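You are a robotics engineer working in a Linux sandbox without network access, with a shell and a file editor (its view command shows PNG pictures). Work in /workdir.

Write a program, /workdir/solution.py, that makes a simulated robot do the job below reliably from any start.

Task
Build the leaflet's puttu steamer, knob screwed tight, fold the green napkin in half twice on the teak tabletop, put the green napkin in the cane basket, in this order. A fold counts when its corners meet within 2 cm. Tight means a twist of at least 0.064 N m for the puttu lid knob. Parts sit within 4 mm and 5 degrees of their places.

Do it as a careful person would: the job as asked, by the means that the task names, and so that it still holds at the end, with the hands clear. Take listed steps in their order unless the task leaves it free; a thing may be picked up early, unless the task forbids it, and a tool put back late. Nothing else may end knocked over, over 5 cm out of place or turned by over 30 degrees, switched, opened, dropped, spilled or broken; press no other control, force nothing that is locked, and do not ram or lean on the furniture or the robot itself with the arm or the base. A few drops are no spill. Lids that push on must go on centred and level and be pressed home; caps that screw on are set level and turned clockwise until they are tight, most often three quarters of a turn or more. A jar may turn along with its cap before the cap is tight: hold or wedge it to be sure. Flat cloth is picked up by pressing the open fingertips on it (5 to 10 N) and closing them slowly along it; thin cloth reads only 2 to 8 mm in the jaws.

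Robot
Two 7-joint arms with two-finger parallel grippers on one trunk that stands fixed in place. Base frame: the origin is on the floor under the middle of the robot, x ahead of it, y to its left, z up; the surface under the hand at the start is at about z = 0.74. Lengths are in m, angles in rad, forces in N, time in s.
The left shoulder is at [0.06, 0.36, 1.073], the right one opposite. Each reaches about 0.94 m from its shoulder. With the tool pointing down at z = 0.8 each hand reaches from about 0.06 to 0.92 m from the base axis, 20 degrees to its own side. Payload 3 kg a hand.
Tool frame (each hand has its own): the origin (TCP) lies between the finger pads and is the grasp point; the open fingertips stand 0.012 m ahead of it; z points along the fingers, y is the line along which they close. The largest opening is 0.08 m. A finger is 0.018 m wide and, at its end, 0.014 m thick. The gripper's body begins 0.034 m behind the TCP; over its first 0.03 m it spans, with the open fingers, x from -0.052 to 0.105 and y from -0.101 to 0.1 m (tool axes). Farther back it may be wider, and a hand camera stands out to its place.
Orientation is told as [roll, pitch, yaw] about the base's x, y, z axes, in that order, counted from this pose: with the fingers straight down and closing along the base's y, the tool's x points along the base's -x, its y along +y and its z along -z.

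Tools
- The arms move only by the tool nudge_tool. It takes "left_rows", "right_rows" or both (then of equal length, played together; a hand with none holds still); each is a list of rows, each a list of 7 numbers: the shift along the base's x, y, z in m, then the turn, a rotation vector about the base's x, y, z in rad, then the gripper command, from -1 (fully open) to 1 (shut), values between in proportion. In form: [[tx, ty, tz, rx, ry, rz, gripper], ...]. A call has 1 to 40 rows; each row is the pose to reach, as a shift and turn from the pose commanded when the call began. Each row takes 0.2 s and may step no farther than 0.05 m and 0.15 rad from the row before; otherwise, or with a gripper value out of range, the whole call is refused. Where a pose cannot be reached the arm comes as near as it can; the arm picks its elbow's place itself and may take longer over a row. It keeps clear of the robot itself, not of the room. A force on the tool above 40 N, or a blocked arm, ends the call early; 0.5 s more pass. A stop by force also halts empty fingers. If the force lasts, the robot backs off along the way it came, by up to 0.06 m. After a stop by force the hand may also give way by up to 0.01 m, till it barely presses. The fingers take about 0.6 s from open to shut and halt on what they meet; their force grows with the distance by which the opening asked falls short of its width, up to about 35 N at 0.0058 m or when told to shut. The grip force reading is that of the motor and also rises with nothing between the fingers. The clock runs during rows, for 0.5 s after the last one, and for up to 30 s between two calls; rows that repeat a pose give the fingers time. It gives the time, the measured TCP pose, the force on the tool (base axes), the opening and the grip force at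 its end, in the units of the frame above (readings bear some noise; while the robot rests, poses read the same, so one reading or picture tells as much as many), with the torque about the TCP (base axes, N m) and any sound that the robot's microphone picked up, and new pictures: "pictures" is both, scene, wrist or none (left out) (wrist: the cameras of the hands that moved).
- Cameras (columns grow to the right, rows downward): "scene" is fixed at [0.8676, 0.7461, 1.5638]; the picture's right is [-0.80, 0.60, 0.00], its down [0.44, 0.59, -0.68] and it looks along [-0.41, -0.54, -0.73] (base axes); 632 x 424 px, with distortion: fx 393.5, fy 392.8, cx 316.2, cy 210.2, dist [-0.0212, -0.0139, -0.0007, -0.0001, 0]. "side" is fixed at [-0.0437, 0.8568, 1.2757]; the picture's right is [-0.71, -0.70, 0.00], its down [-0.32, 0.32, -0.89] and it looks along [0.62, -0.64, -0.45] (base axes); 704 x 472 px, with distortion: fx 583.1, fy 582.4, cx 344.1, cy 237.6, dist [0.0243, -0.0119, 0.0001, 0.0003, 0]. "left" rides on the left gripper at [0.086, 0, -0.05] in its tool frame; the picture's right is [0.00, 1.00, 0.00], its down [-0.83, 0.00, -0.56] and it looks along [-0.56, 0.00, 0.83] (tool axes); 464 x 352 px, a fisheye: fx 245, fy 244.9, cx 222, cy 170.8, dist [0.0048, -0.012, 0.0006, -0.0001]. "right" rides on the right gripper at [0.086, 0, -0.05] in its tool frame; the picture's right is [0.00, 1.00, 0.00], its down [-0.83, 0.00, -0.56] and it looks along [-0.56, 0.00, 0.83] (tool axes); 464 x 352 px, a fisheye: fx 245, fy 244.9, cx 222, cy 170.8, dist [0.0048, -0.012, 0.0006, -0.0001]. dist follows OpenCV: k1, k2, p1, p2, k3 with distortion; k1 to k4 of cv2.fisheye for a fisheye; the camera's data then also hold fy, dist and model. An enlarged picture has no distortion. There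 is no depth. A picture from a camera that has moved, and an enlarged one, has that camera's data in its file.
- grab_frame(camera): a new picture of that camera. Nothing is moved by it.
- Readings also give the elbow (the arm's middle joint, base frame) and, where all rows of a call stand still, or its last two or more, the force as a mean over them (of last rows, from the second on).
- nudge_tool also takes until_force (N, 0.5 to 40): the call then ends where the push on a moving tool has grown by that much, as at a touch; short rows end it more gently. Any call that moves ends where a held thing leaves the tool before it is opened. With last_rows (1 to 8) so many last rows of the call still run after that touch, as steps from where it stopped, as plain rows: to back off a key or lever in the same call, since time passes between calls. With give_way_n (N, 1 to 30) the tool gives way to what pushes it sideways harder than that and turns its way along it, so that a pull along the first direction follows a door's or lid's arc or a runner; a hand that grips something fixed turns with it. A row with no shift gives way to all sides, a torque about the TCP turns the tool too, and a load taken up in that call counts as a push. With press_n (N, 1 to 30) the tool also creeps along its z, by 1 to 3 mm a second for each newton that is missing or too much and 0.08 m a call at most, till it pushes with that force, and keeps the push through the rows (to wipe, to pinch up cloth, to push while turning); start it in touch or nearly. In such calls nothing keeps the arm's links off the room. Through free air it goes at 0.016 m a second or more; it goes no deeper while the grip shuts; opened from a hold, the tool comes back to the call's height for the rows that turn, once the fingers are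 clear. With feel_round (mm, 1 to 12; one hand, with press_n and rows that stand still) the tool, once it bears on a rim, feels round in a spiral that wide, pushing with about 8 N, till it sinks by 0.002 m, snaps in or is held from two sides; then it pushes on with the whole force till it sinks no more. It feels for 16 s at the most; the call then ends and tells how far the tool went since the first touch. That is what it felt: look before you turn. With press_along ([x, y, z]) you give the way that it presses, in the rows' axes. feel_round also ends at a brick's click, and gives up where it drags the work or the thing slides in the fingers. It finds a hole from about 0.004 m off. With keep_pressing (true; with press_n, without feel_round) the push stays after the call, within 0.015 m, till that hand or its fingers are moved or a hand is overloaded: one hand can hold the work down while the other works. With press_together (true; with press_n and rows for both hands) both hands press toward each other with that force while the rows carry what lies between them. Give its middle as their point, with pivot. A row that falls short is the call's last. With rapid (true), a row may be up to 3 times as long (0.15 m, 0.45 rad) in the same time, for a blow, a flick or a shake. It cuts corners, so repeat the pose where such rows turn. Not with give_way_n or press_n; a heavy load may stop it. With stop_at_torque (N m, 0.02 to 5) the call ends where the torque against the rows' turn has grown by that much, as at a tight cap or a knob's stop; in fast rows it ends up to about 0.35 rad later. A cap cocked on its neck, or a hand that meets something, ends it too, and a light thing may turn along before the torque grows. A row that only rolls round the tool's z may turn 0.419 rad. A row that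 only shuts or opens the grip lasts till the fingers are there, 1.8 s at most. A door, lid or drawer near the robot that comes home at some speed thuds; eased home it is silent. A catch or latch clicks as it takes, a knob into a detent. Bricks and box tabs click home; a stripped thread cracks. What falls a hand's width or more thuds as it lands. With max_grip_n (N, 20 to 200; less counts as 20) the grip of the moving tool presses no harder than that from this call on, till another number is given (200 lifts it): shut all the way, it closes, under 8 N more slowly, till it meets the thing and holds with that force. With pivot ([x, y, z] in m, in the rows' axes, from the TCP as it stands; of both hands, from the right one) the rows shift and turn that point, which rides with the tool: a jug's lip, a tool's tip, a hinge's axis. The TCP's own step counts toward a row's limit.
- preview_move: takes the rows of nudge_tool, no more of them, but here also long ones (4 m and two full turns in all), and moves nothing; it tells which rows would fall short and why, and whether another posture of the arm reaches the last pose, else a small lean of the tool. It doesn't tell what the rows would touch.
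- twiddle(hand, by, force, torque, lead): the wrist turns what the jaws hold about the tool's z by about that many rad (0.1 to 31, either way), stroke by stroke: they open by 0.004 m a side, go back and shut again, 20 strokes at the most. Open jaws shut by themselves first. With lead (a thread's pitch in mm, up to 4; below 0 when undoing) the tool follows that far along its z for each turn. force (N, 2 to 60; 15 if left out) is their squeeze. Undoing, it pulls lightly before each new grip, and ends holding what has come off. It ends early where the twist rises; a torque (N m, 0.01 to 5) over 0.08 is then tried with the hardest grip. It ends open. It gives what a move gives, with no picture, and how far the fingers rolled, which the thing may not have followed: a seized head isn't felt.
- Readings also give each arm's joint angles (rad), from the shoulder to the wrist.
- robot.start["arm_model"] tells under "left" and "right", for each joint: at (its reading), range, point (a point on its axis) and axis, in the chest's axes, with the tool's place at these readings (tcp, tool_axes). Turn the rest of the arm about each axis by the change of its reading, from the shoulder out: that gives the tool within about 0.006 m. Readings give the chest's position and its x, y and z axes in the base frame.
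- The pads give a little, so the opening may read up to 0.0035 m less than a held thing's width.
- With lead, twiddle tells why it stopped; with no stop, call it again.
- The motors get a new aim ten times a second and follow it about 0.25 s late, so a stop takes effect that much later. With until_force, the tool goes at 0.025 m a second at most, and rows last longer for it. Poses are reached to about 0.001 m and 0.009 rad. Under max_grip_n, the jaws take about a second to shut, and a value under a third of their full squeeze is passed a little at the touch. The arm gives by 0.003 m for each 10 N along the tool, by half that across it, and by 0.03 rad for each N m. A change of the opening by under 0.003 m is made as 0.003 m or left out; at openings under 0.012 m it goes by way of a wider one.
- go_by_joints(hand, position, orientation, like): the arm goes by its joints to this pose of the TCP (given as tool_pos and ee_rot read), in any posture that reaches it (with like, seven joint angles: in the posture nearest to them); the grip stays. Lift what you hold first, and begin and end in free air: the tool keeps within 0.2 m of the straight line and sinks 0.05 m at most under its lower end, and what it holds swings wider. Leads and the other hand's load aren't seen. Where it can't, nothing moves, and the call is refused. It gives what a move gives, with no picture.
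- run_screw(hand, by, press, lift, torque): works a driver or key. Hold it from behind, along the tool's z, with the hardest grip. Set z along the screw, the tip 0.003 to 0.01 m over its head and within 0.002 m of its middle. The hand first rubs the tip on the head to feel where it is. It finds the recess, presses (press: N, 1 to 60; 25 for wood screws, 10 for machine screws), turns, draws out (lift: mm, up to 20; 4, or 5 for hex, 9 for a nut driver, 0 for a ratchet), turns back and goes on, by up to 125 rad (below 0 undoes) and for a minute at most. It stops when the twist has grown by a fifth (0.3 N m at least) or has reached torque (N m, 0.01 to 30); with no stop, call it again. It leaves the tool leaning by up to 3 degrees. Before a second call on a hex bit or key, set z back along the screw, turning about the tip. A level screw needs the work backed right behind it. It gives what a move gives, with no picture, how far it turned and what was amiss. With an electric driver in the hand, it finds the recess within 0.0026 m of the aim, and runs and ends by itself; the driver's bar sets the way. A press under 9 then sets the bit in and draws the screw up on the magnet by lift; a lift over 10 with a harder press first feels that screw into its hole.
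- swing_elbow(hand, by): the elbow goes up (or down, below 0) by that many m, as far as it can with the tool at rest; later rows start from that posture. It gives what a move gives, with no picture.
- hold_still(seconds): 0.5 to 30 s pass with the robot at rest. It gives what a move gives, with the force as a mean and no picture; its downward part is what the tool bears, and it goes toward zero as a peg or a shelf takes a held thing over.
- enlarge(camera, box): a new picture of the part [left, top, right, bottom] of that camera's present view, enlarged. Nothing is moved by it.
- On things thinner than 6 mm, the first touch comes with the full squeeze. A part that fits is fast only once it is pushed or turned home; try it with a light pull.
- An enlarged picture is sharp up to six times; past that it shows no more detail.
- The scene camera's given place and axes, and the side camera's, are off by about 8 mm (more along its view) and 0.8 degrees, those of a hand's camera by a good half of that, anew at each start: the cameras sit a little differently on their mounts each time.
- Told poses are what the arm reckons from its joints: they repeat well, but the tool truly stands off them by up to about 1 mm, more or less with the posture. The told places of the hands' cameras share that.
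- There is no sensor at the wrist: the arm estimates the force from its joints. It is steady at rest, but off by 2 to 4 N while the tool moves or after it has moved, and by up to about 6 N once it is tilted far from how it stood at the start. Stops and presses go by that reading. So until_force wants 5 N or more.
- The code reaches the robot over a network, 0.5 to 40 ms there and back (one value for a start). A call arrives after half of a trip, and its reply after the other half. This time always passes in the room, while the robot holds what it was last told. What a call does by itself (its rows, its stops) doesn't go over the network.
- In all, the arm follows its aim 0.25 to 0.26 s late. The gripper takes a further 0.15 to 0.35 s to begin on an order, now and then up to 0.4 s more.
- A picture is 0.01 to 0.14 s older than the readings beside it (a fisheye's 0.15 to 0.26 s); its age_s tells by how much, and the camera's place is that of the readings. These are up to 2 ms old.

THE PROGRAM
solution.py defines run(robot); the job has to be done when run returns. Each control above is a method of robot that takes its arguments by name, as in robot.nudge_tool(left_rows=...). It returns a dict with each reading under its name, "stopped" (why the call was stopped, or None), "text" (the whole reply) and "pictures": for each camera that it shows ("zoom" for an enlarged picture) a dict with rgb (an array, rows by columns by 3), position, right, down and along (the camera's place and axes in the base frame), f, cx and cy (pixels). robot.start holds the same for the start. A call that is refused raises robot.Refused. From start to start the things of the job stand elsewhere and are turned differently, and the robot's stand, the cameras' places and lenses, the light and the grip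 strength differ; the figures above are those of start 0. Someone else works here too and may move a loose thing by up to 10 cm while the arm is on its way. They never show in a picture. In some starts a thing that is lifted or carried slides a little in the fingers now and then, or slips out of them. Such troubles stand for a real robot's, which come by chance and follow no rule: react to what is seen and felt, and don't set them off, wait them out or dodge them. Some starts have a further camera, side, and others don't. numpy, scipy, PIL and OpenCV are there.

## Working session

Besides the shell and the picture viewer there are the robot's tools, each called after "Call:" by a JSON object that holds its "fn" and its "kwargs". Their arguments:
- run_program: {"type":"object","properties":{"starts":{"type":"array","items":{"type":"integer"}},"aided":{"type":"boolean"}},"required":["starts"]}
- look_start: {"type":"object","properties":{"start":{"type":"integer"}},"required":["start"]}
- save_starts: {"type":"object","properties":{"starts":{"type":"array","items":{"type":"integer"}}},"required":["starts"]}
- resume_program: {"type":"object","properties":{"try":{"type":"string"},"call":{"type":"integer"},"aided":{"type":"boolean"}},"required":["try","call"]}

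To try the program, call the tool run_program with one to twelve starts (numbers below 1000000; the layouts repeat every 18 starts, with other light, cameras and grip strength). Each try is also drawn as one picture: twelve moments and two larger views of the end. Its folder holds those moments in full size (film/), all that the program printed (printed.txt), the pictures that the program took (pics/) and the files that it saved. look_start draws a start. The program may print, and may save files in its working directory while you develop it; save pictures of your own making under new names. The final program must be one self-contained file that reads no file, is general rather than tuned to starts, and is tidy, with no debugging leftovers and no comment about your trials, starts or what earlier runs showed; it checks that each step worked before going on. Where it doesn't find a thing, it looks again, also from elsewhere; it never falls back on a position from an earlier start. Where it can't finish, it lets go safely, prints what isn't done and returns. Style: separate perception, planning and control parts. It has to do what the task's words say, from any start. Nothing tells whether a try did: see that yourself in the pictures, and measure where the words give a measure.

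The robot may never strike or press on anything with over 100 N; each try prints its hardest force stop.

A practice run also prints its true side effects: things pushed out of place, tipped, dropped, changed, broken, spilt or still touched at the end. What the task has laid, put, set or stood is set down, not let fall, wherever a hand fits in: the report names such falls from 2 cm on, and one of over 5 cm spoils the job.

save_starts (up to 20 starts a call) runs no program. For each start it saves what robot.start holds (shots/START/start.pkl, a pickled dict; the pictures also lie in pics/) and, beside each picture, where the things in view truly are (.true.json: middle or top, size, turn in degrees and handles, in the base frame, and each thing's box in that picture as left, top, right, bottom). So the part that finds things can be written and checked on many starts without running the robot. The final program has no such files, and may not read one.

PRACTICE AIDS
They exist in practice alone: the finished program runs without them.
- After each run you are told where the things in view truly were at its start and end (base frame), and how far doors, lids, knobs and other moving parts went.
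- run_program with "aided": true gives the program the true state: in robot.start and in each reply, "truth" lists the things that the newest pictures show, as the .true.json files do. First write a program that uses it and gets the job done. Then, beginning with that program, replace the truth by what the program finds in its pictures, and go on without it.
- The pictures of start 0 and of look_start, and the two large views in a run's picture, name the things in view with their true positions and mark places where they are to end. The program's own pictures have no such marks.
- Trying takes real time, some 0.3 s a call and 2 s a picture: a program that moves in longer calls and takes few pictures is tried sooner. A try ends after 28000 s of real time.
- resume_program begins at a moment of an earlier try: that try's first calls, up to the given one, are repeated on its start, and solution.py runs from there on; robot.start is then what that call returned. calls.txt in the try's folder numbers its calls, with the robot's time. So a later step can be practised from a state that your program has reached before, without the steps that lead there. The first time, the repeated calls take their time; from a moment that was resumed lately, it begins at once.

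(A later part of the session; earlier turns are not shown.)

View /workdir/tmp/sheet0.png

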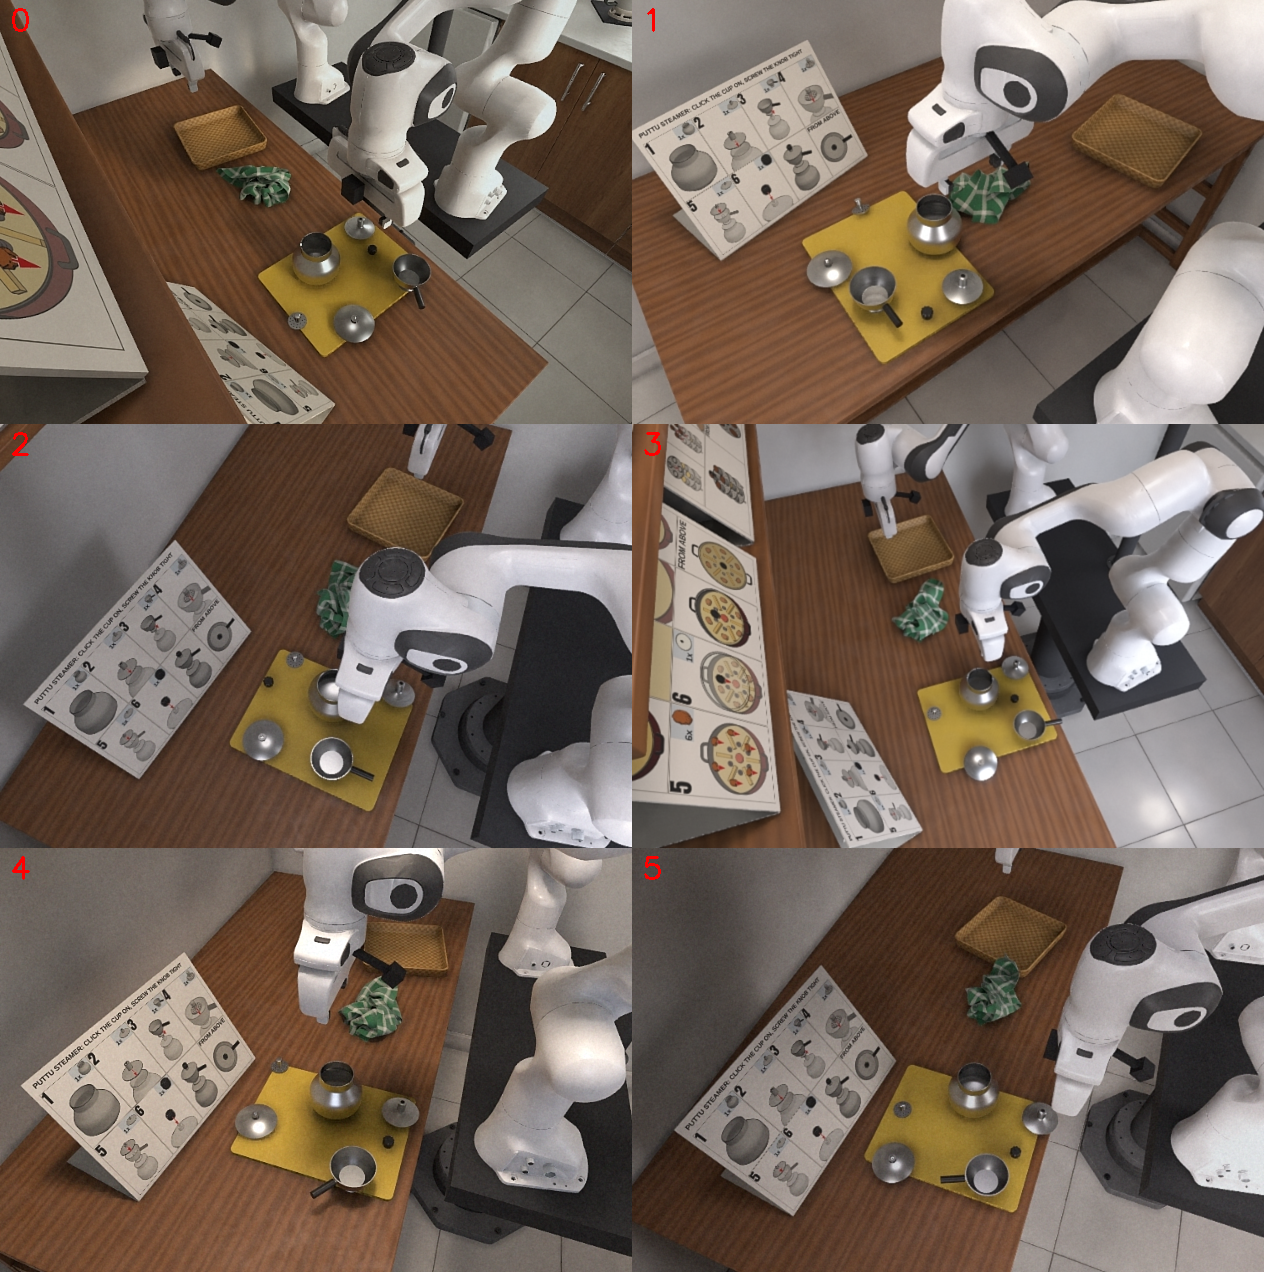

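View /workdir/tmp/sheet1.png

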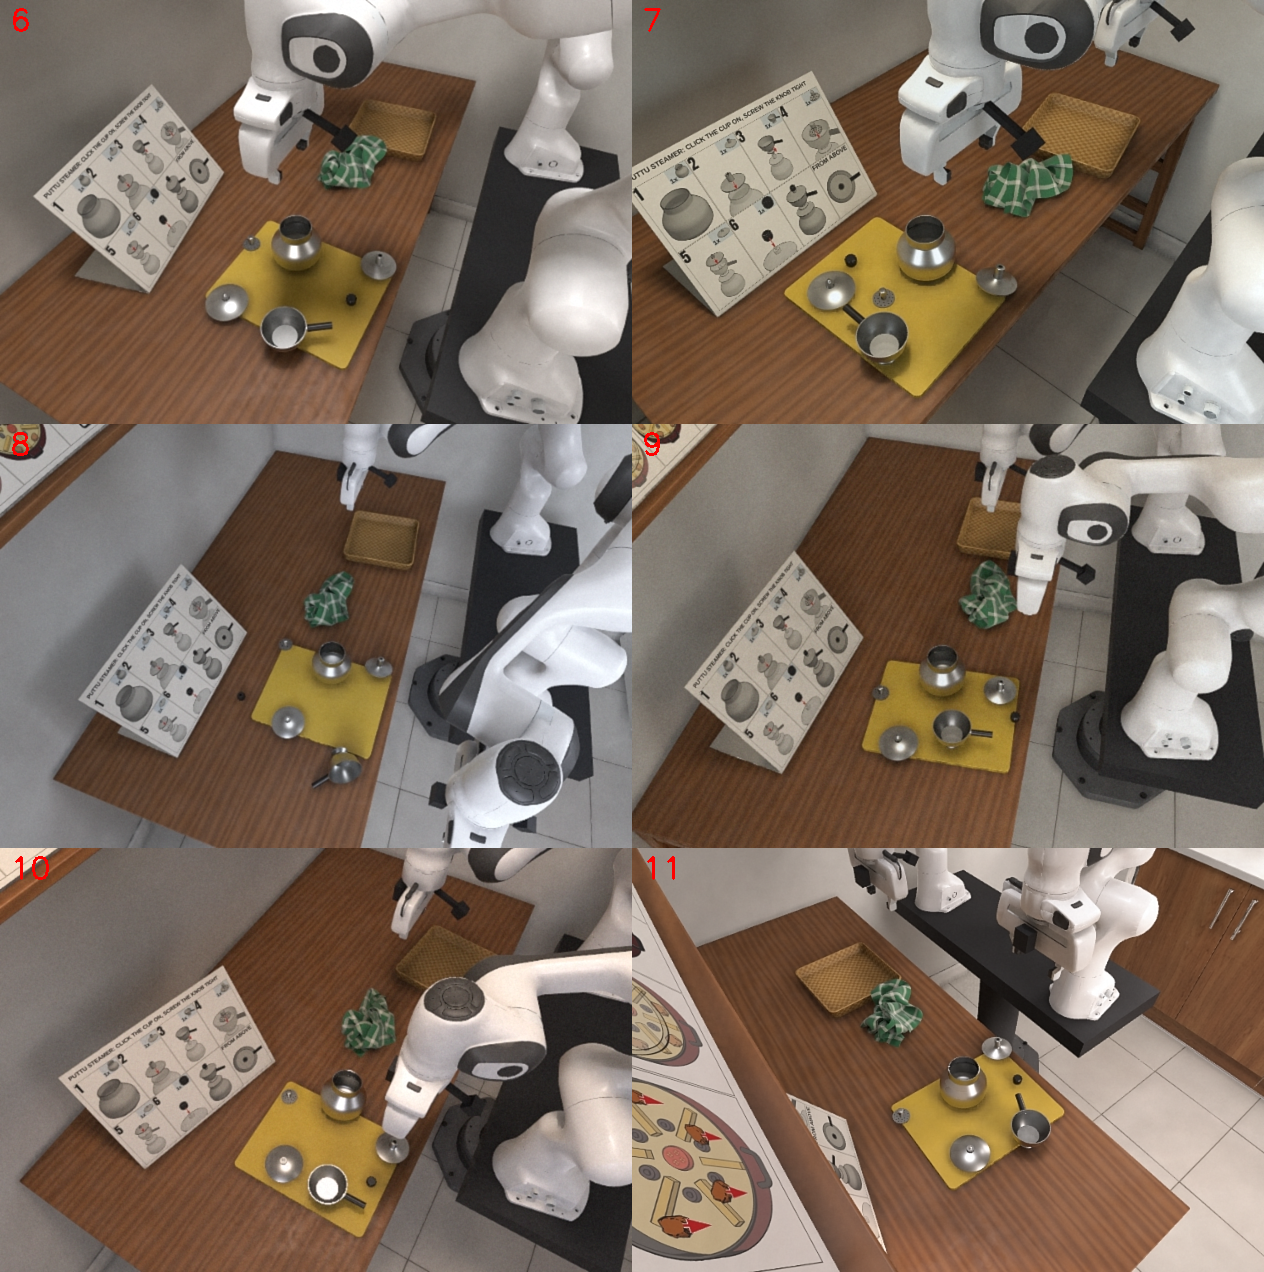

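View /workdir/tmp/sheet2.png

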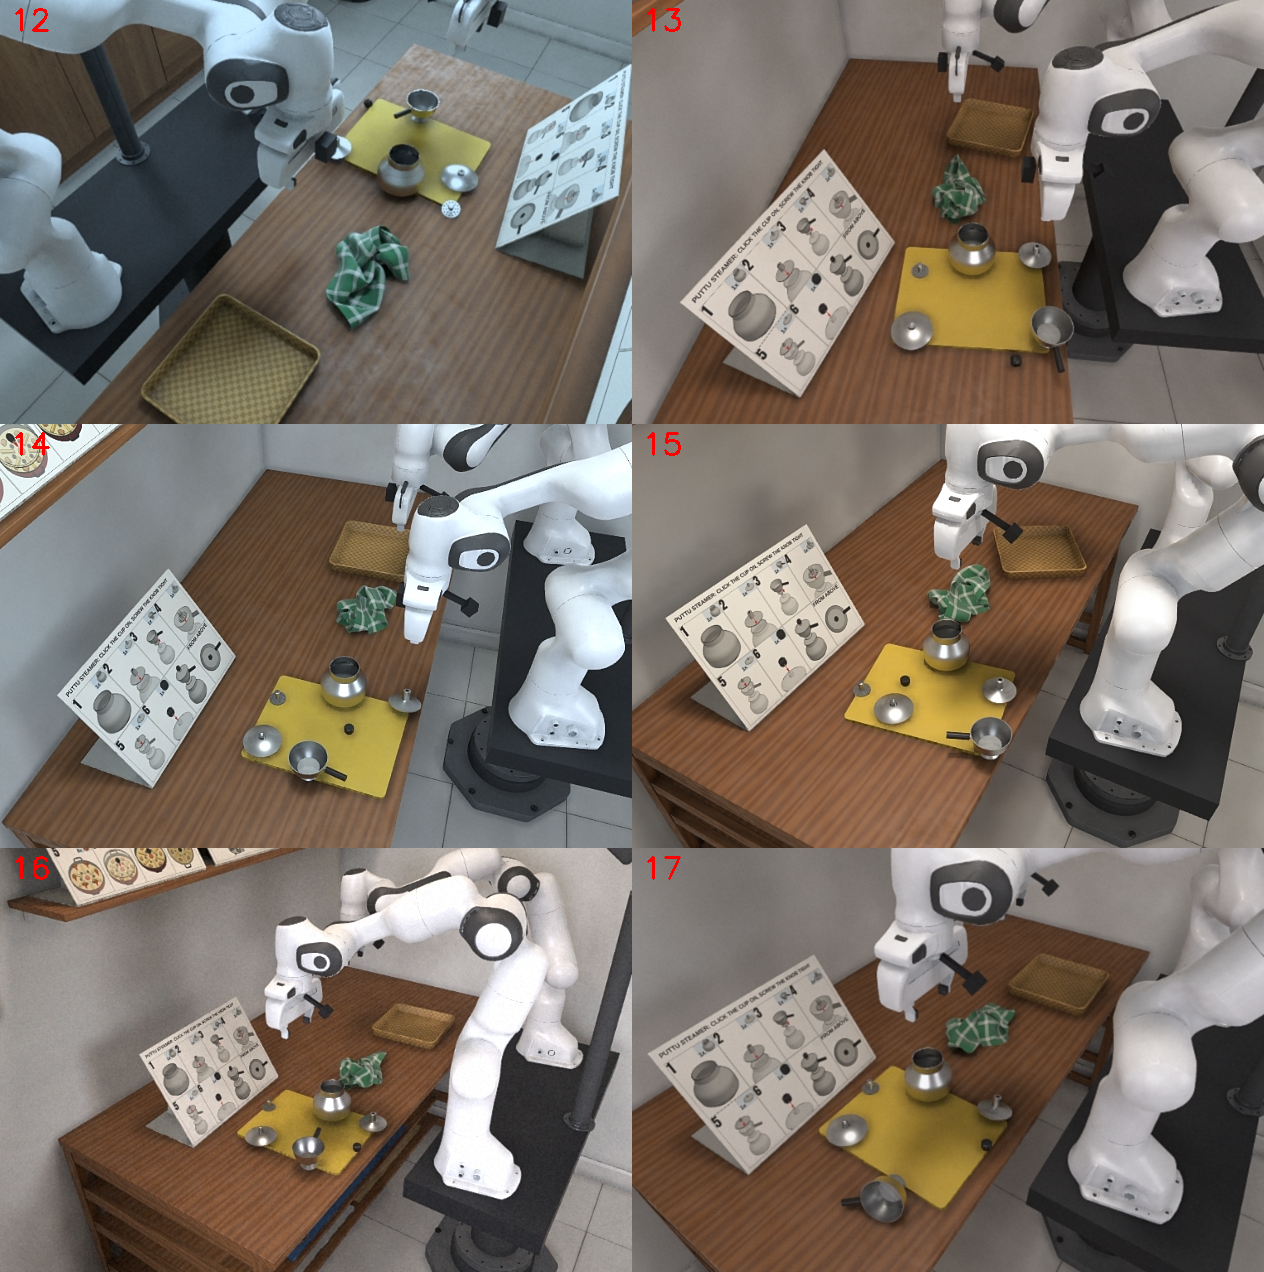

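```bash
cd /workdir; cat > solution.py <<'EOF'
import json, cv2, numpy as np
def save(name, r, cam='zoom'):
    p = r['pictures'][cam]
    cv2.imwrite(name+'.png', p['rgb'][:,:,::-1])
    print(name, {k:(v.shape if k=='rgb' else v) for k,v in p.items()})
def run(robot):
    print([m for m in dir(robot) if not m.startswith('_')])
    print(robot.start.get('truth'))
    r=robot.enlarge(camera='scene', box=[0,60,250,320]); save('leaf',r); print(r['text'])
    save('leaf1',robot.enlarge(camera='scene', box=[0,130,130,250]))
    save('leaf2',robot.enlarge(camera='scene', box=[110,70,240,190]))
    save('leaf3',robot.enlarge(camera='scene', box=[50,200,180,320]))
    save('leaf4',robot.enlarge(camera='scene', box=[130,140,250,260]))
    save('parts',robot.enlarge(camera='scene', box=[150,200,400,400]))
    r=robot.grab_frame(camera='left'); save('l',r,'left'); print(r['text'])
    save('lz',robot.enlarge(camera='left', box=[130,20,330,170]))
EOF
```

```text
(no output)
```

Call:
{"fn": "run_program", "kwargs": {"starts": [7], "aided": true}}

```text
start 7: the program ran to its end; ended at 0 s after 8 calls; force stops 0; side effects: none; picture: runs/002_start7/film.png
truly, at the start (base frame, m): puttu pot middle [0.539, 0.467, 0.799], turned 95.0 degrees; steam nozzle middle [0.403, 0.416, 0.769], turned 111.0 degrees; sieve disc middle [0.542, 0.584, 0.764], turned -88.0 degrees; puttu cup lid middle [0.628, 0.636, 0.77], turned 92.0 degrees; puttu cup middle [0.484, 0.662, 0.781], turned -1.0 degrees; puttu lid knob middle [0.652, 0.565, 0.759], turned 10.0 degrees; green napkin middle [0.527, 0.17, 0.763], its own corners [[0.538, 0.153, 0.741], [0.572, 0.247, 0.741], [0.508, 0.251, 0.741], [0.486, 0.023, 0.778]], 20% lying open; teak tabletop top [0.735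, 0.203, 0.74], turned -90.0 degrees; cane basket top [0.522, -0.086, 0.745], turned -80.0 degrees; cane basket middle [0.522, -0.086, 0.757], turned -80.0 degrees; yellow prep board middle [0.536, 0.563, 0.745], turned -88.0 degrees
truly, at the end (base frame, m): puttu pot middle [0.539, 0.467, 0.799], turned 95.0 degrees; steam nozzle middle [0.403, 0.416, 0.769], turned 111.0 degrees; sieve disc middle [0.542, 0.584, 0.764], turned -88.0 degrees; puttu cup lid middle [0.628, 0.636, 0.77], turned 92.0 degrees; puttu cup middle [0.484, 0.662, 0.781], turned -1.0 degrees; puttu lid knob middle [0.652, 0.565, 0.759], turned 10.0 degrees; green napkin middle [0.527, 0.17, 0.763], its own corners [[0.538, 0.153, 0.741], [0.572, 0.247, 0.741], [0.508, 0.251, 0.741], [0.486, 0.023, 0.778]], 20% lying open; teak tabletop top [0.735, 0.203, 0.74], turned -90.0 degrees; cane basket top [0.522, -0.086, 0.745], turned -80.0 degrees; cane basket middle [0.522, -0.086, 0.757], turned -80.0 degrees; yellow prep board middle [0.536, 0.563, 0.745], turned -88.0 degrees
, 0.757], 'size': [0.25, 0.25, 0.035], 'yaw': -80.0, 'tilt': 0, 'foot_top_z': [0.74, 0.775]}, {'name': 'yellow prep board', 'centre': [0.536, 0.563, 0.745], 'size': [0.26, 0.34, 0.01], 'yaw': -88.0, 'tilt': 0, 'foot_top_z': [0.74, 0.75]}]
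leaf {'position': array([0.0652, 0.9515, 1.573 ]), 'right': array([-0.7697, -0.6384,  0.    ]), 'down': array([-0.4497,  0.5421, -0.7098]), 'along': array([ 0.4532, -0.5464, -0.7044]), 'f': 839.0, 'cx': 526.4, 'cy': 243.0, 'age_s': 0.096, 'rgb': (421, 632, 3)}
1.60 times; it has an f, cx and cy of its own
leaf1 {'position': array([0.0652, 0.9515, 1.573 ]), 'right': array([-0.7697, -0.6384,  0.    ]), 'down': array([-0.4497,  0.5421, -0.7098]), 'along': array([ 0.4532, -0.5464, -0.7044]), 'f': 1821.1, 'cx': 1142.7, 'cy': 280.9, 'age_s': 0.103, 'rgb': (421, 632, 3)}
leaf2 {'position': array([0.0652, 0.9515, 1.573 ]), 'right': array([-0.7697, -0.6384,  0.    ]), 'down': array([-0.4497,  0.5421, -0.7098]), 'along': array([ 0.4532, -0.5464, -0.7044]), 'f': 1828.7, 'cx': 809.8, 'cy': 491.6, 'age_s': 0.096, 'rgb': (421, 632, 3)}
leaf3 {'position': array([0.0652, 0.9515, 1.573 ]), 'right': array([-0.7697, -0.6384,  0.    ]), 'down': array([-0.4497,  0.5421, -0.7098]), 'along': array([ 0.4532, -0.5464, -0.7044]), 'f': 1823.6, 'cx': 1019.0, 'cy': 35.4, 'age_s': 0.113, 'rgb': (421, 632, 3)}
leaf4 {'position': array([0.0652, 0.9515, 1.573 ]), 'right': array([-0.7697, -0.6384,  0.    ]), 'down': array([-0.4497,  0.5421, -0.7098]), 'along': array([ 0.4532, -0.5464, -0.7044]), 'f': 1833.7, 'cx': 757.9, 'cy': 246.3, 'age_s': 0.096, 'rgb': (421, 632, 3)}
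parts {'position': array([0.0652, 0.9515, 1.573 ]), 'right': array([-0.7697, -0.6384,  0.    ]), 'down': array([-0.4497,  0.5421, -0.7098]), 'along': array([ 0.4532, -0.5464, -0.7044]), 'f': 1096.4, 'cx': 402.7, 'cy': 21.3, 'age_s': 0.089, 'rgb': (421, 632, 3)}
l {'position': array([0.3271, 0.5083, 1.166 ]), 'right': array([-4.e-04,  1.e+00, -2.e-04]), 'down': array([8.271e-01, 4.000e-04, 5.621e-01]), 'along': array([ 5.621e-01,  1.000e-04, -8.271e-01]), 'f': 245.0, 'cx': 222.0, 'cy': 170.8, 'fy': 244.9, 'dist': array([ 0.0048, -0.012 ,  0.0006, -0.0001]), 'model': 'fisheye', 'age_s': 0.188, 'rgb': (352, 464, 3)}
taken
lz {'position': array([0.3271, 0.5083, 1.166 ]), 'right': array([-4.e-04,  1.e+00, -2.e-04]), 'down': array([8.271e-01, 4.000e-04, 5.620e-01]), 'along': array([ 5.621e-01,  1.000e-04, -8.271e-01]), 'f': 459.8, 'cx': 210.4, 'cy': 409.6, 'age_s': 0.195, 'rgb': (464, 464, 3)}
```

```bash
cd /workdir; ls -R runs/002_start7 | head -50; cat runs/002_start7/calls.txt; head -c 700 runs/002_start7/printed.txt; cd runs/002_start7; python3 -c "
import cv2,numpy as np
a=[cv2.imread(f'leaf{i}.png') for i in (1,2,3,4)]
cv2.imwrite('/workdir/tmp/a.png',np.vstack([np.hstack(a[:2]),np.hstack(a[2:]),np.hstack([cv2.imread('leaf.png'),cv2.imread('parts.png')])]))"
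```

```text
runs/002_start7:
calls.txt
film
film.png
l.png
leaf.png
leaf1.png
leaf2.png
leaf3.png
leaf4.png
lz.png
parts.png
pics
printed.txt
solution.py

runs/002_start7/film:
00_0s.png
01_0s.png
02_0s.png
03_0s.png
04_0s.png
05_0s.png
06_0s.png
07_0s.png
08_0s.png
09_0s.png
10_0s.png
11_0s.png

runs/002_start7/pics:
000_left.json
000_left.png
000_right.json
000_right.png
000_scene.json
000_scene.png
000_side.json
000_side.png
001_zoom.json
001_zoom.png
002_zoom.json
002_zoom.png
003_zoom.json
003_zoom.png
004_zoom.json
004_zoom.png
005_zoom.json
005_zoom.png
006_zoom.json
1 0.1 s enlarge
2 0.1 s enlarge
3 0.1 s enlarge
4 0.2 s enlarge
5 0.2 s enlarge
6 0.3 s enlarge
7 0.4 s grab_frame
8 0.4 s enlarge
['Refused', 'start']
[{'name': 'puttu pot', 'centre': [0.539, 0.467, 0.799], 'size': [0.115, 0.115, 0.098], 'yaw': 95.0, 'tilt': 0, 'foot_top_z': [0.75, 0.848]}, {'name': 'steam nozzle', 'centre': [0.403, 0.416, 0.769], 'size': [0.08, 0.08, 0.044], 'yaw': 111.0, 'tilt': 16, 'foot_top_z': [0.734, 0.805]}, {'name': 'sieve disc', 'centre': [0.542, 0.584, 0.764], 'size': [0.042, 0.042, 0.028], 'yaw': -88.0, 'tilt': 0, 'foot_top_z': [0.75, 0.778]}, {'name': 'puttu cup lid', 'centre': [0.628, 0.636, 0.77], 'size': [0.09, 0.09, 0.04], 'yaw': 92.0, 'tilt': 0, 'foot_top_z': [0.75, 0.79]}, {'name': 'puttu cup', 'centre': [0.484, 0.662, 0.781], 'size': [0.135, 0.086, 0.062], 'yaw': -1.0, 'tilt': 0, 'fo
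```

View /workdir/tmp/a.png

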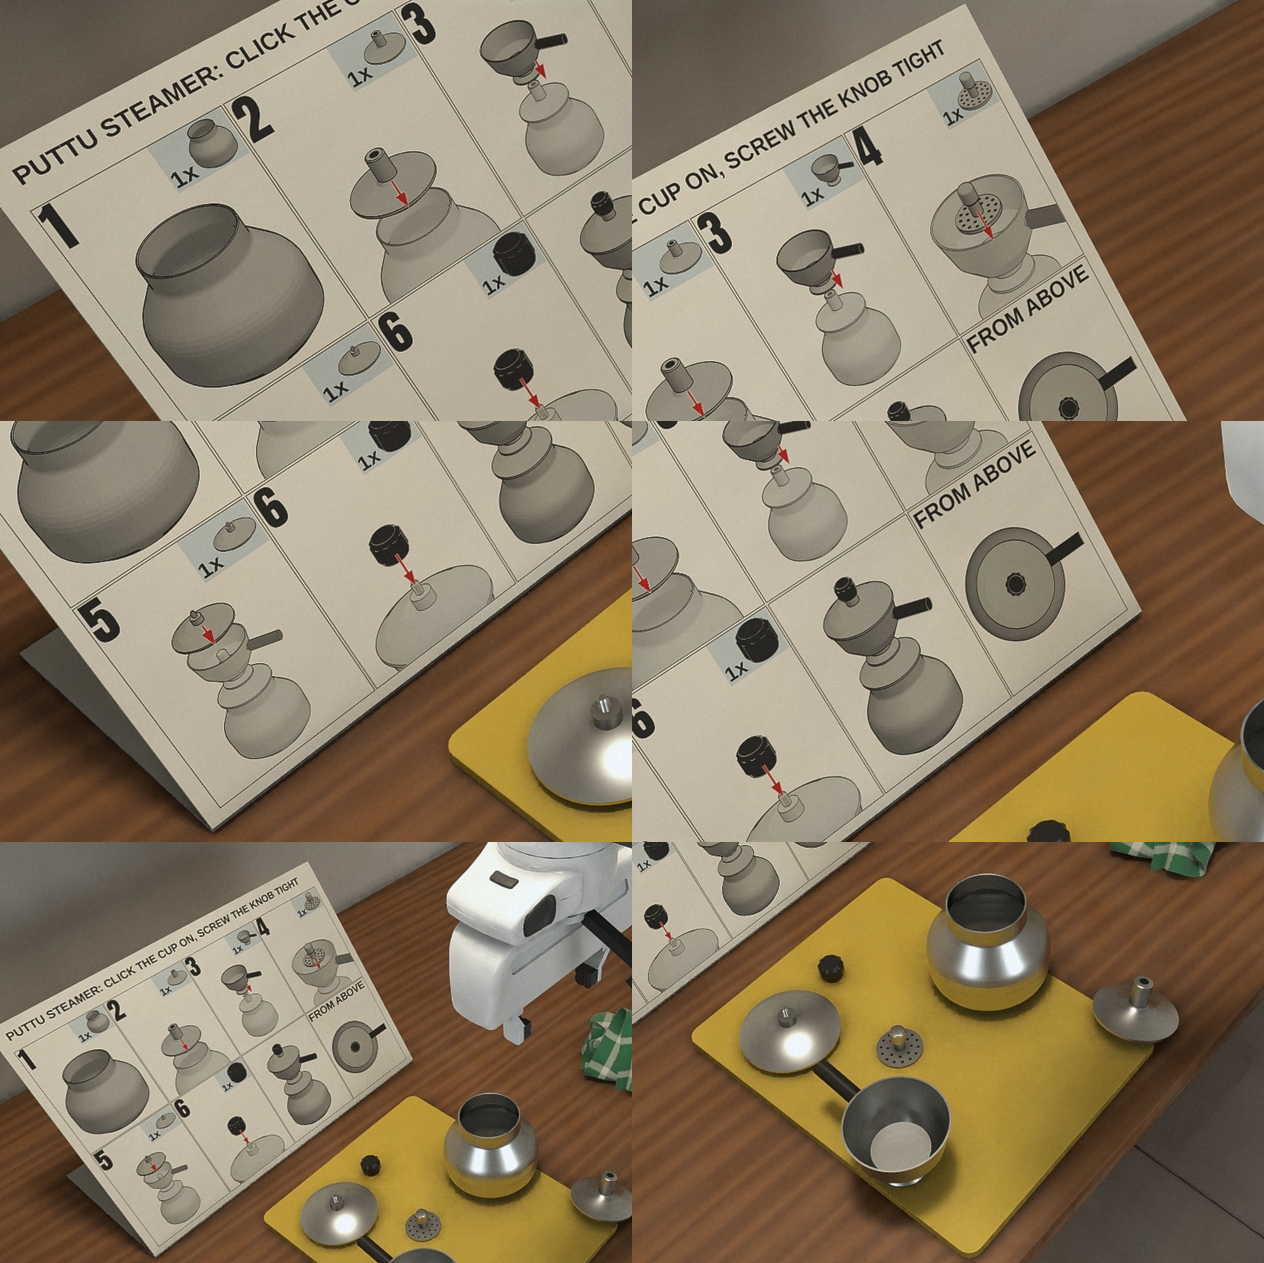

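```bash
cd /workdir; mkdir -p dev; cat > dev/base.py <<'EOF'
import json, pickle, time, cv2, numpy as np
from scipy.spatial.transform import Rotation as Rot
R0=np.diag([-1.,1.,-1.])
def rz(a): return Rot.from_rotvec([0,0,a]).as_matrix()
def rv(v): return Rot.from_rotvec(v).as_matrix()
def down(yaw=0., pitch=0.): return rz(yaw)@rv([0,pitch,0])@R0
class Rig:
    def __init__(s, robot):
        s.r=robot; s.last=dict(robot.start); s.truth={}; s.note(robot.start); s.n=0
        s.grip={h:(1-2*s.last[h+'_grip_width']/0.08 if s.last[h+'_grasp_force']<3 else 1.) for h in('left','right')}
    def note(s,r):
        for k,v in r.items():
            if k not in('pictures','truth'): s.last[k]=v
        for t in r.get('truth') or []:
            s.truth[t['name']+('T' if 'top' in t else '')]=t
        return r
    def pos(s,h): return np.array(s.last[h+'_tool_pos'],float)
    def rot(s,h): return Rot.from_euler('xyz',s.last[h+'_ee_rot']).as_matrix()@R0
    def force(s,h): return np.array(s.last[h+'_wrist_force'])
    def width(s,h): return s.last[h+'_grip_width']
    def call(s,name,**k): return s.note(getattr(s.r,name)(**k))
    def rows(s,h,p=None,R=None,v=0.2,w=0.7):
        d=np.zeros(3) if p is None else np.array(p)-s.pos(h)
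        t=np.zeros(3) if R is None else Rot.from_matrix(R@s.rot(h).T).as_rotvec()
        n=max(1,int(np.ceil(np.linalg.norm(d)/(v*.2))),int(np.ceil(np.linalg.norm(t)/(w*.2))))
        return d,t,n
    def move(s,h,p=None,R=None,g=None,v=0.2,w=0.7,hold=0,**k):
        if g is not None: s.grip[h]=g
        while True:
            d,t,n=s.rows(h,p,R,v,w)
            m=min(n,40-hold)
            rows=[[*(d*i/n),*(t*i/n),s.grip[h]] for i in range(1,m+1)]
            rows+=[rows[-1]]*hold
            r=s.call('nudge_tool',**{h+'_rows':[[float(x) for x in q] for q in rows]},**k)
            if r['stopped']: print('STOP',r['stopped'])
            if m==n or r['stopped']: return r
    def move2(s,pl,pr,Rl=None,Rr=None,v=0.2,w=0.7,**k):
        while True:
            a=s.rows('left',pl,Rl,v,w); b=s.rows('right',pr,Rr,v,w); n=max(a[2],b[2]); m=min(n,40)
            kw={h+'_rows':[[float(x) for x in [*(q[0]*i/n),*(q[1]*i/n),s.grip[h]]] for i in range(1,m+1)] for h,q in(('left',a),('right',b))}
            r=s.call('nudge_tool',**kw,**k)
            if r['stopped']: print('STOP',r['stopped'])
            if m==n or r['stopped']: return r
    def jaws(s,h,width,n=4,**k):
        s.grip[h]=1-2*width/0.08
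        return s.call('nudge_tool',**{h+'_rows':[[0,0,0,0,0,0,float(s.grip[h])]]*n},**k)
    def state(s,h,tag=''):
        print(tag,h,'t',s.last['time'],'p',s.pos(h),'rot',s.last[h+'_ee_rot'],'F',s.force(h),'T',s.last[h+'_wrist_torque'],'w',s.width(h),'gf',s.last[h+'_grasp_force'])
    def snap(s,name,cam,box=None):
        r=s.call('grab_frame',camera=cam) if box is None else s.call('enlarge',camera=cam,box=[int(x) for x in box])
        p=dict(r['pictures'][cam if box is None else 'zoom'])
        if cam in('left','right'): p['tool']=(s.pos(cam),s.rot(cam))
        p['truth']=r.get('truth')
        cv2.imwrite(name+'.png',p['rgb'][:,:,::-1]); pickle.dump(p,open(name+'.pkl','wb'))
        return p
    def zoom_at(s,name,cam,P,rad):
        if cam in('left','right'):
            R=s.rot(cam); c=dict(position=s.pos(cam)+R@[.086,0,-.05],right=R@[0,1,0],down=R@[-.827,0,-.562],along=R@[-.562,0,.827],f=245.,cx=222.,cy=170.8,model='fisheye',dist=[.0048,-.012,.0006,-.0001]); W,H=464,352
        else:
            c=s.cams[cam]; H,W=c['rgb'].shape[:2]
        u=project(c,np.array([P]))[0]; k=c['f']*rad/np.linalg.norm(np.array(P)-c['position'])
        return s.snap(name,cam,[max(0,u[0]-k),max(0,u[1]-k),min(W,u[0]+k),min(H,u[1]+k)])
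    @property
    def cams(s):
        if not hasattr(s,'_c'): s._c={}
        class D(dict):
            def __missing__(d,k):
                if k not in s._c: s._c[k]=s.call('grab_frame',camera=k)['pictures'][k]
                return s._c[k]
        return D()
    def look_from(s,h,P,dist,yaw,elev,**k):
        R=down(yaw,-(np.radians(55.8)-elev))
        along=R@[-.562,0,.827]
        return s.move(h,np.array(P)-dist*along-R@[.086,0,-.05],R,**k)
def project(c,P):
    A=np.array([c['right'],c['down'],c['along']]); q=(np.array(P)-c['position'])@A.T
    x,y=q[:,0]/q[:,2],q[:,1]/q[:,2]
    if c.get('model')=='fisheye':
        r=np.hypot(x,y)+1e-12; t=np.arctan(r); k=c['dist']; td=t*(1+k[0]*t**2+k[1]*t**4+k[2]*t**6+k[3]*t**8); x,y=x*td/r,y*td/r
    elif c.get('model')=='radial':
        r2=x*x+y*y; k=c['dist']; m=1+k[0]*r2+k[1]*r2*r2; x,y=x*m,y*m
    return np.stack([c['cx']+c['f']*x,c['cy']+c.get('fy',c['f'])*y],1)
np.set_printoptions(precision=4,suppress=True,linewidth=150)
EOF
cat > dev/mk.sh <<'EOF'
#!/bin/bash
cat /workdir/dev/base.py - > /workdir/solution.py
EOF
chmod +x dev/mk.sh
cat > dev/tile.py <<'EOF'
#!/usr/bin/env python3
import sys,cv2,numpy as np,os
cols=int(sys.argv[1]); W=int(sys.argv[2]); fs=sys.argv[3:]
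ims=[]
for f in fs:
    im=cv2.imread(f); h,w=im.shape[:2]; im=cv2.resize(im,(W,int(h*W/w)),interpolation=cv2.INTER_AREA if W<w else cv2.INTER_CUBIC)
    cv2.putText(im,os.path.basename(f)[:-4],(4,16),0,.5,(255,255,0),1); ims.append(im)
rows=[]
for i in range(0,len(ims),cols):
    r=ims[i:i+cols]; H=max(x.shape[0] for x in r)
    r=[np.pad(x,((0,H-x.shape[0]),(0,0),(0,0))) for x in r]; r+=[np.zeros_like(r[0])]*(cols-len(r)); rows.append(np.hstack(r))
cv2.imwrite('/workdir/tmp/a.png',np.vstack(rows))
EOF
chmod +x dev/tile.py
dev/mk.sh <<'EOF'
def run(robot):
    g=Rig(robot); T=dict(g.truth)
    g.move('right',[0.45,-0.35,1.1],down())
    for key,name,rad in [('pot','puttu pot',.08),('noz','steam nozzle',.055),('sieve','sieve disc',.035),('lid','puttu cup lid',.06),('cup','puttu cup',.09),('knob','puttu lid knob',.03)]:
        P=np.array(T[name]['centre'])
        for i,(yaw,el,d) in enumerate([(0,80,.25),(-1.0,50,.27)]):
            g.look_from('left',P,d,yaw,np.radians(el)); g.state('left',key)
            g.zoom_at(f'{key}{i}','left',P,rad)
        g.move('left',g.pos('left')+[0,0,.05])
EOF
```

```text
(no output)
```

Call:
{"fn": "run_program", "kwargs": {"starts": [4], "aided": true}}

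```text
start 4: the program ran to its end; ended at 36 s after 31 calls; force stops 0; side effects: none; picture: runs/003_start4/film.png
truly, at the start (base frame, m): puttu pot middle [0.436, 0.377, 0.799], turned -89.0 degrees; steam nozzle middle [0.293, 0.362, 0.772], turned -133.0 degrees; sieve disc middle [0.595, 0.319, 0.764], turned 137.0 degrees; puttu cup lid middle [0.579, 0.486, 0.77], turned -108.0 degrees; puttu cup middle [0.362, 0.573, 0.781], turned 54.0 degrees; puttu lid knob middle [0.3, 0.446, 0.759], turned 91.0 degrees; green napkin middle [0.431, 0.057, 0.762], its own corners [[0.456, 0.057, 0.741], [0.423, 0.158, 0.741], [0.382, 0.112, 0.771], [0.447, -0.089, 0.741]], 23% lying open; teak tabletop top [0.635, 0.103, 0.74], turned -90.0 degrees; cane basket top [0.417, -0.27, 0.745], turned -77.0 degrees; yellow prep board middle [0.435, 0.437, 0.745], turned -89.0 degrees; puttu steamer leaflet middle [0.785, 0.503, 0.873], turned -97.0 degrees
truly, at the end (base frame, m): puttu pot middle [0.436, 0.377, 0.799], turned -89.0 degrees; steam nozzle middle [0.293, 0.362, 0.772], turned -133.0 degrees; sieve disc middle [0.595, 0.319, 0.764], turned 137.0 degrees; puttu cup lid middle [0.579, 0.486, 0.77], turned -108.0 degrees; puttu cup middle [0.362, 0.573, 0.781], turned 54.0 degrees; puttu lid knob middle [0.3, 0.446, 0.759], turned 91.0 degrees; green napkin middle [0.431, 0.057, 0.762], its own corners [[0.456, 0.057, 0.741], [0.423, 0.158, 0.741], [0.382, 0.112, 0.771], [0.447, -0.089, 0.741]], 23% lying open; teak tabletop top [0.635, 0.103, 0.74], turned -90.0 degrees; cane basket top [0.417, -0.27, 0.745], turned -77.0 degrees; yellow prep board middle [0.435, 0.437, 0.745], turned -89.0 degrees; cane basket middle [0.417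, -0.27, 0.757], turned -77.0 degrees
pot left t 3.9 p [0.4502 0.377  0.9647] rot [0.003, 0.424, 0.003] F [-1.2  1.5  0.7] T [-0.13, -0.1, 0.05] w 0.08 gf 0.1
pot left t 6.3 p [0.3919 0.4466 0.9643] rot [0.002, -0.103, -1.007] F [ 0.6  0.1 -0.1] T [0.05, -0.02, 0.09] w 0.08 gf 0.0
noz left t 9.7 p [0.3069 0.3614 0.9379] rot [0.0, 0.421, 0.003] F [-0.7  0.   2.8] T [0.24, -0.16, -0.01] w 0.08 gf 0.0
noz left t 12.5 p [0.2732 0.4049 0.9377] rot [-0.066, 0.098, -0.622] F [ 0.1 -0.8 -0.3] T [0.08, 0.04, -0.03] w 0.08 gf 0.1
sieve left t 15.9 p [0.6097 0.318  0.9295] rot [0.003, 0.426, -0.007] F [-2.9  0.   1.6] T [0.08, -0.28, -0.17] w 0.08 gf 0.0
sieve left t 18.1 p [0.5506 0.3892 0.9286] rot [-0.003, -0.103, -1.0] F [ 1.2 -0.4  0.3] T [0.14, 0.12, 0.11] w 0.08 gf 0.1
lid left t 21.2 p [0.5929 0.4857 0.9361] rot [-0.004, 0.422, 0.002] F [-3.3 -1.   1.6] T [0.26, -0.44, 0.06] w 0.08 gf 0.1
lid left t 23.6 p [0.5351 0.5562 0.9355] rot [0.005, -0.1, -1.007] F [ 0.5  0.1 -0.4] T [0.07, 0.0, -0.02] w 0.08 gf 0.0
cup left t 27.0 p [0.377  0.5726 0.9462] rot [-0.004, 0.416, 0.002] F [-1.8 -0.7  0.9] T [0.27, -0.23, -0.12] w 0.08 gf 0.0
cup left t 29.2 p [0.3167 0.6432 0.947 ] rot [0.007, -0.101, -1.0] F [ 1.2 -1.3  1.1] T [0.25, 0.08, -0.09] w 0.08 gf 0.0
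knob left t 32.3 p [0.3149 0.4461 0.924 ] rot [-0.004, 0.421, 0.0] F [-2.   1.   0.6] T [-0.1, -0.19, -0.01] w 0.08 gf 0.0
knob left t 34.5 p [0.2553 0.5158 0.9253] rot [0.007, -0.098, -1.005] F [ 0.6 -1.5  0.7] T [0.1, -0.01, -0.01] w 0.08 gf 0.0
```

```bash
cd /workdir/runs/003_start4; ../../dev/tile.py 4 400 pot0.png pot1.png noz0.png noz1.png sieve0.png sieve1.png lid0.png lid1.png cup0.png cup1.png knob0.png knob1.png
```

```text
(no output)
```

View /workdir/tmp/a.png

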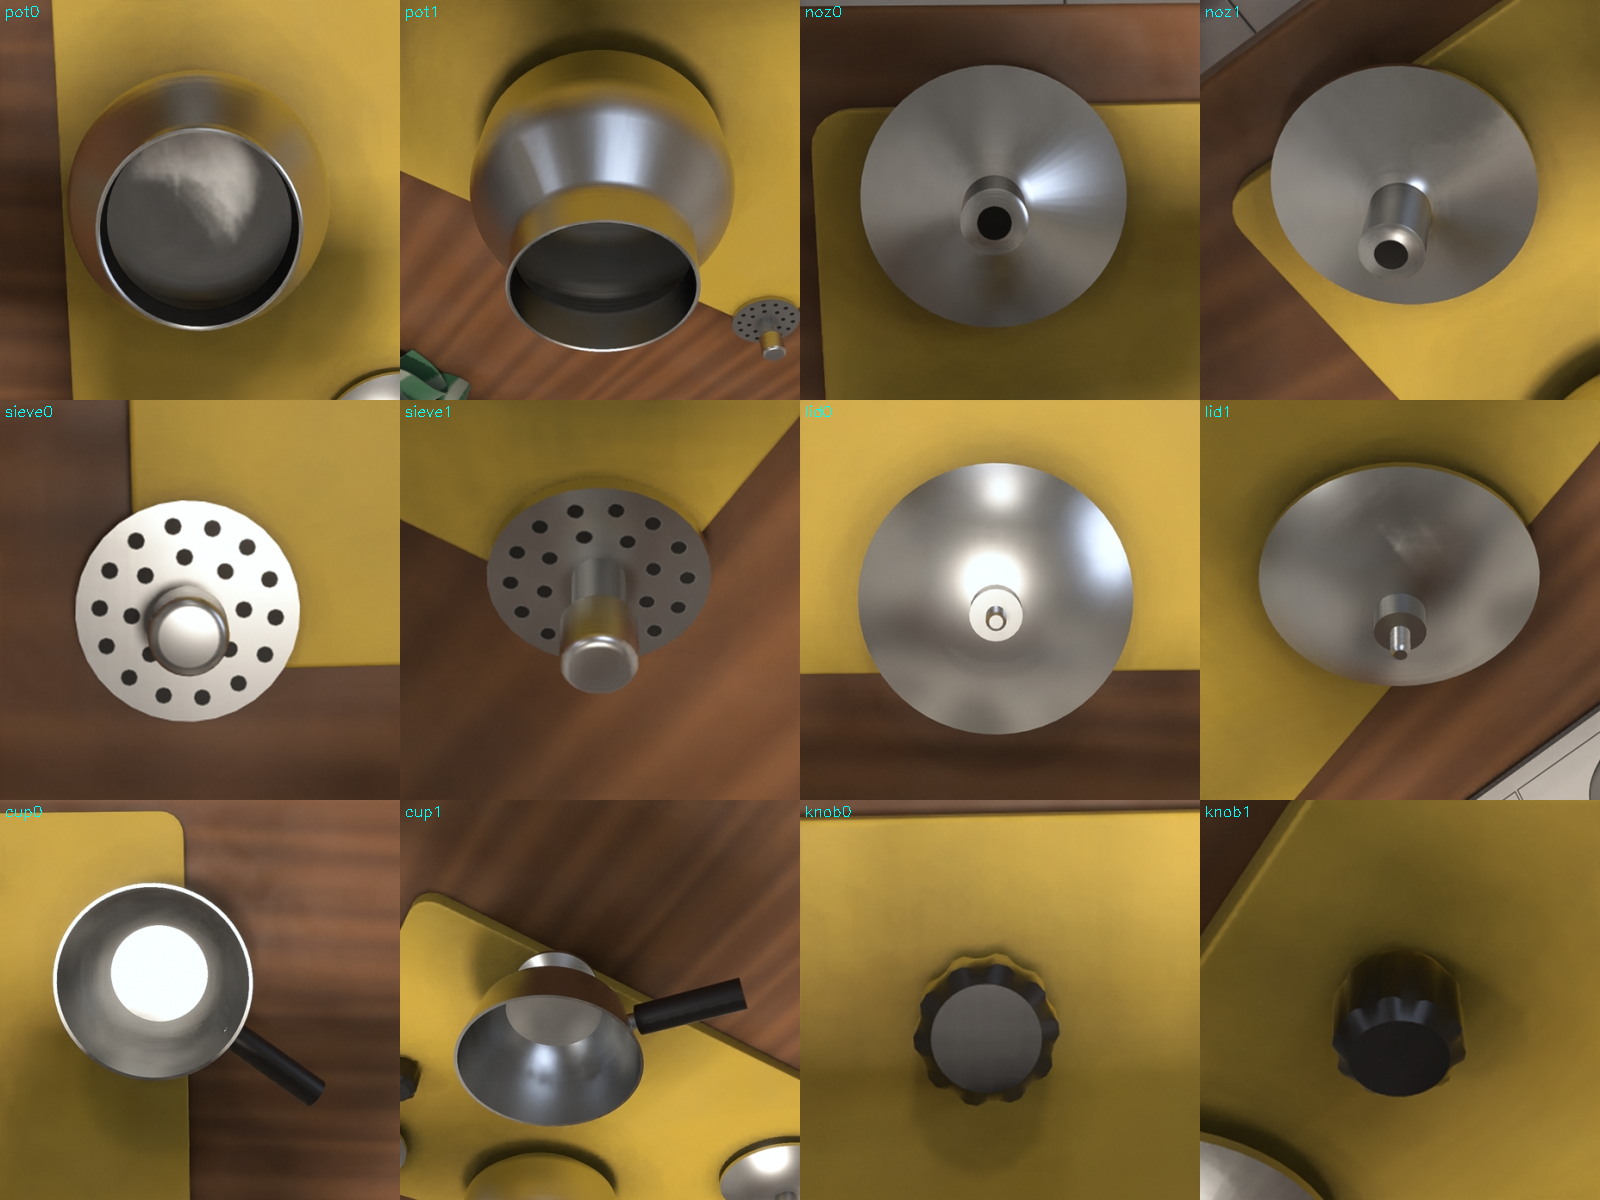

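```bash
cd /workdir; dev/mk.sh <<'EOF'
def run(robot):
    g=Rig(robot); T=dict(g.truth)
    S=np.array([0.5,0.22,1.0])
    g.move('left',[0.45,0.45,1.05],down())
    g.look_from('right',S+[0,0,-.02],0.33,np.pi/2,0.0); g.state('right')
    for key,name,rad,z in [('noz','steam nozzle',.05,.788),('sieve','sieve disc',.03,.772),('lid','puttu cup lid',.055,.787),('knob','puttu lid knob',.025,.770),('cup','puttu cup',.085,.80)]:
        P=np.array(T[name]['centre']); P[2]=z; yaw=np.pi/2*0; off=np.zeros(3); C=P.copy()
        if key=='cup':
            a=np.radians(T[name]['yaw']); P=P+0.042*np.array([np.cos(a),np.sin(a),0]); yaw=a; off=np.array([-.04,0,0])
        g.move('left',P+[0,0,.15],down(yaw),g=0.0)
        g.move('left',P,down(yaw),v=.1); g.move('left',P,down(yaw),until_force=8); g.state('left',key)
        g.jaws('left',0,4); g.state('left',key)
        g.move('left',P+[0,0,.2],down(yaw))
        g.move('left',S,down(0)); g.state('left',key)
        g.zoom_at(f'{key}0','right',S+[0,0,-.015]+off,rad)
        g.snap(f'{key}h','left')
        g.move('left',S,rv([-.6,0,0])@down(0))
        g.zoom_at(f'{key}1','right',S+[0,0,-.015]+off,rad)
        g.move('left',P+[0,0,.2],down(yaw))
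        g.move('left',P+[0,0,.01],down(yaw),v=.1)
        g.move('left',P+[0,0,-.003],down(yaw),until_force=6);g.state('left',key)
        g.jaws('left',0.04,4)
        g.move('left',P+[0,0,.15],down(yaw))
    P=np.array(T['puttu pot']['centre'])
    g.zoom_at('pot0','side',P,.08)
    g.move('left',[0.45,0.55,1.05],down())
    g.look_from('right',P,0.35,np.pi/2,np.radians(22)); g.zoom_at('pot1','right',P,.08)
EOF
```

```text
(no output)
```

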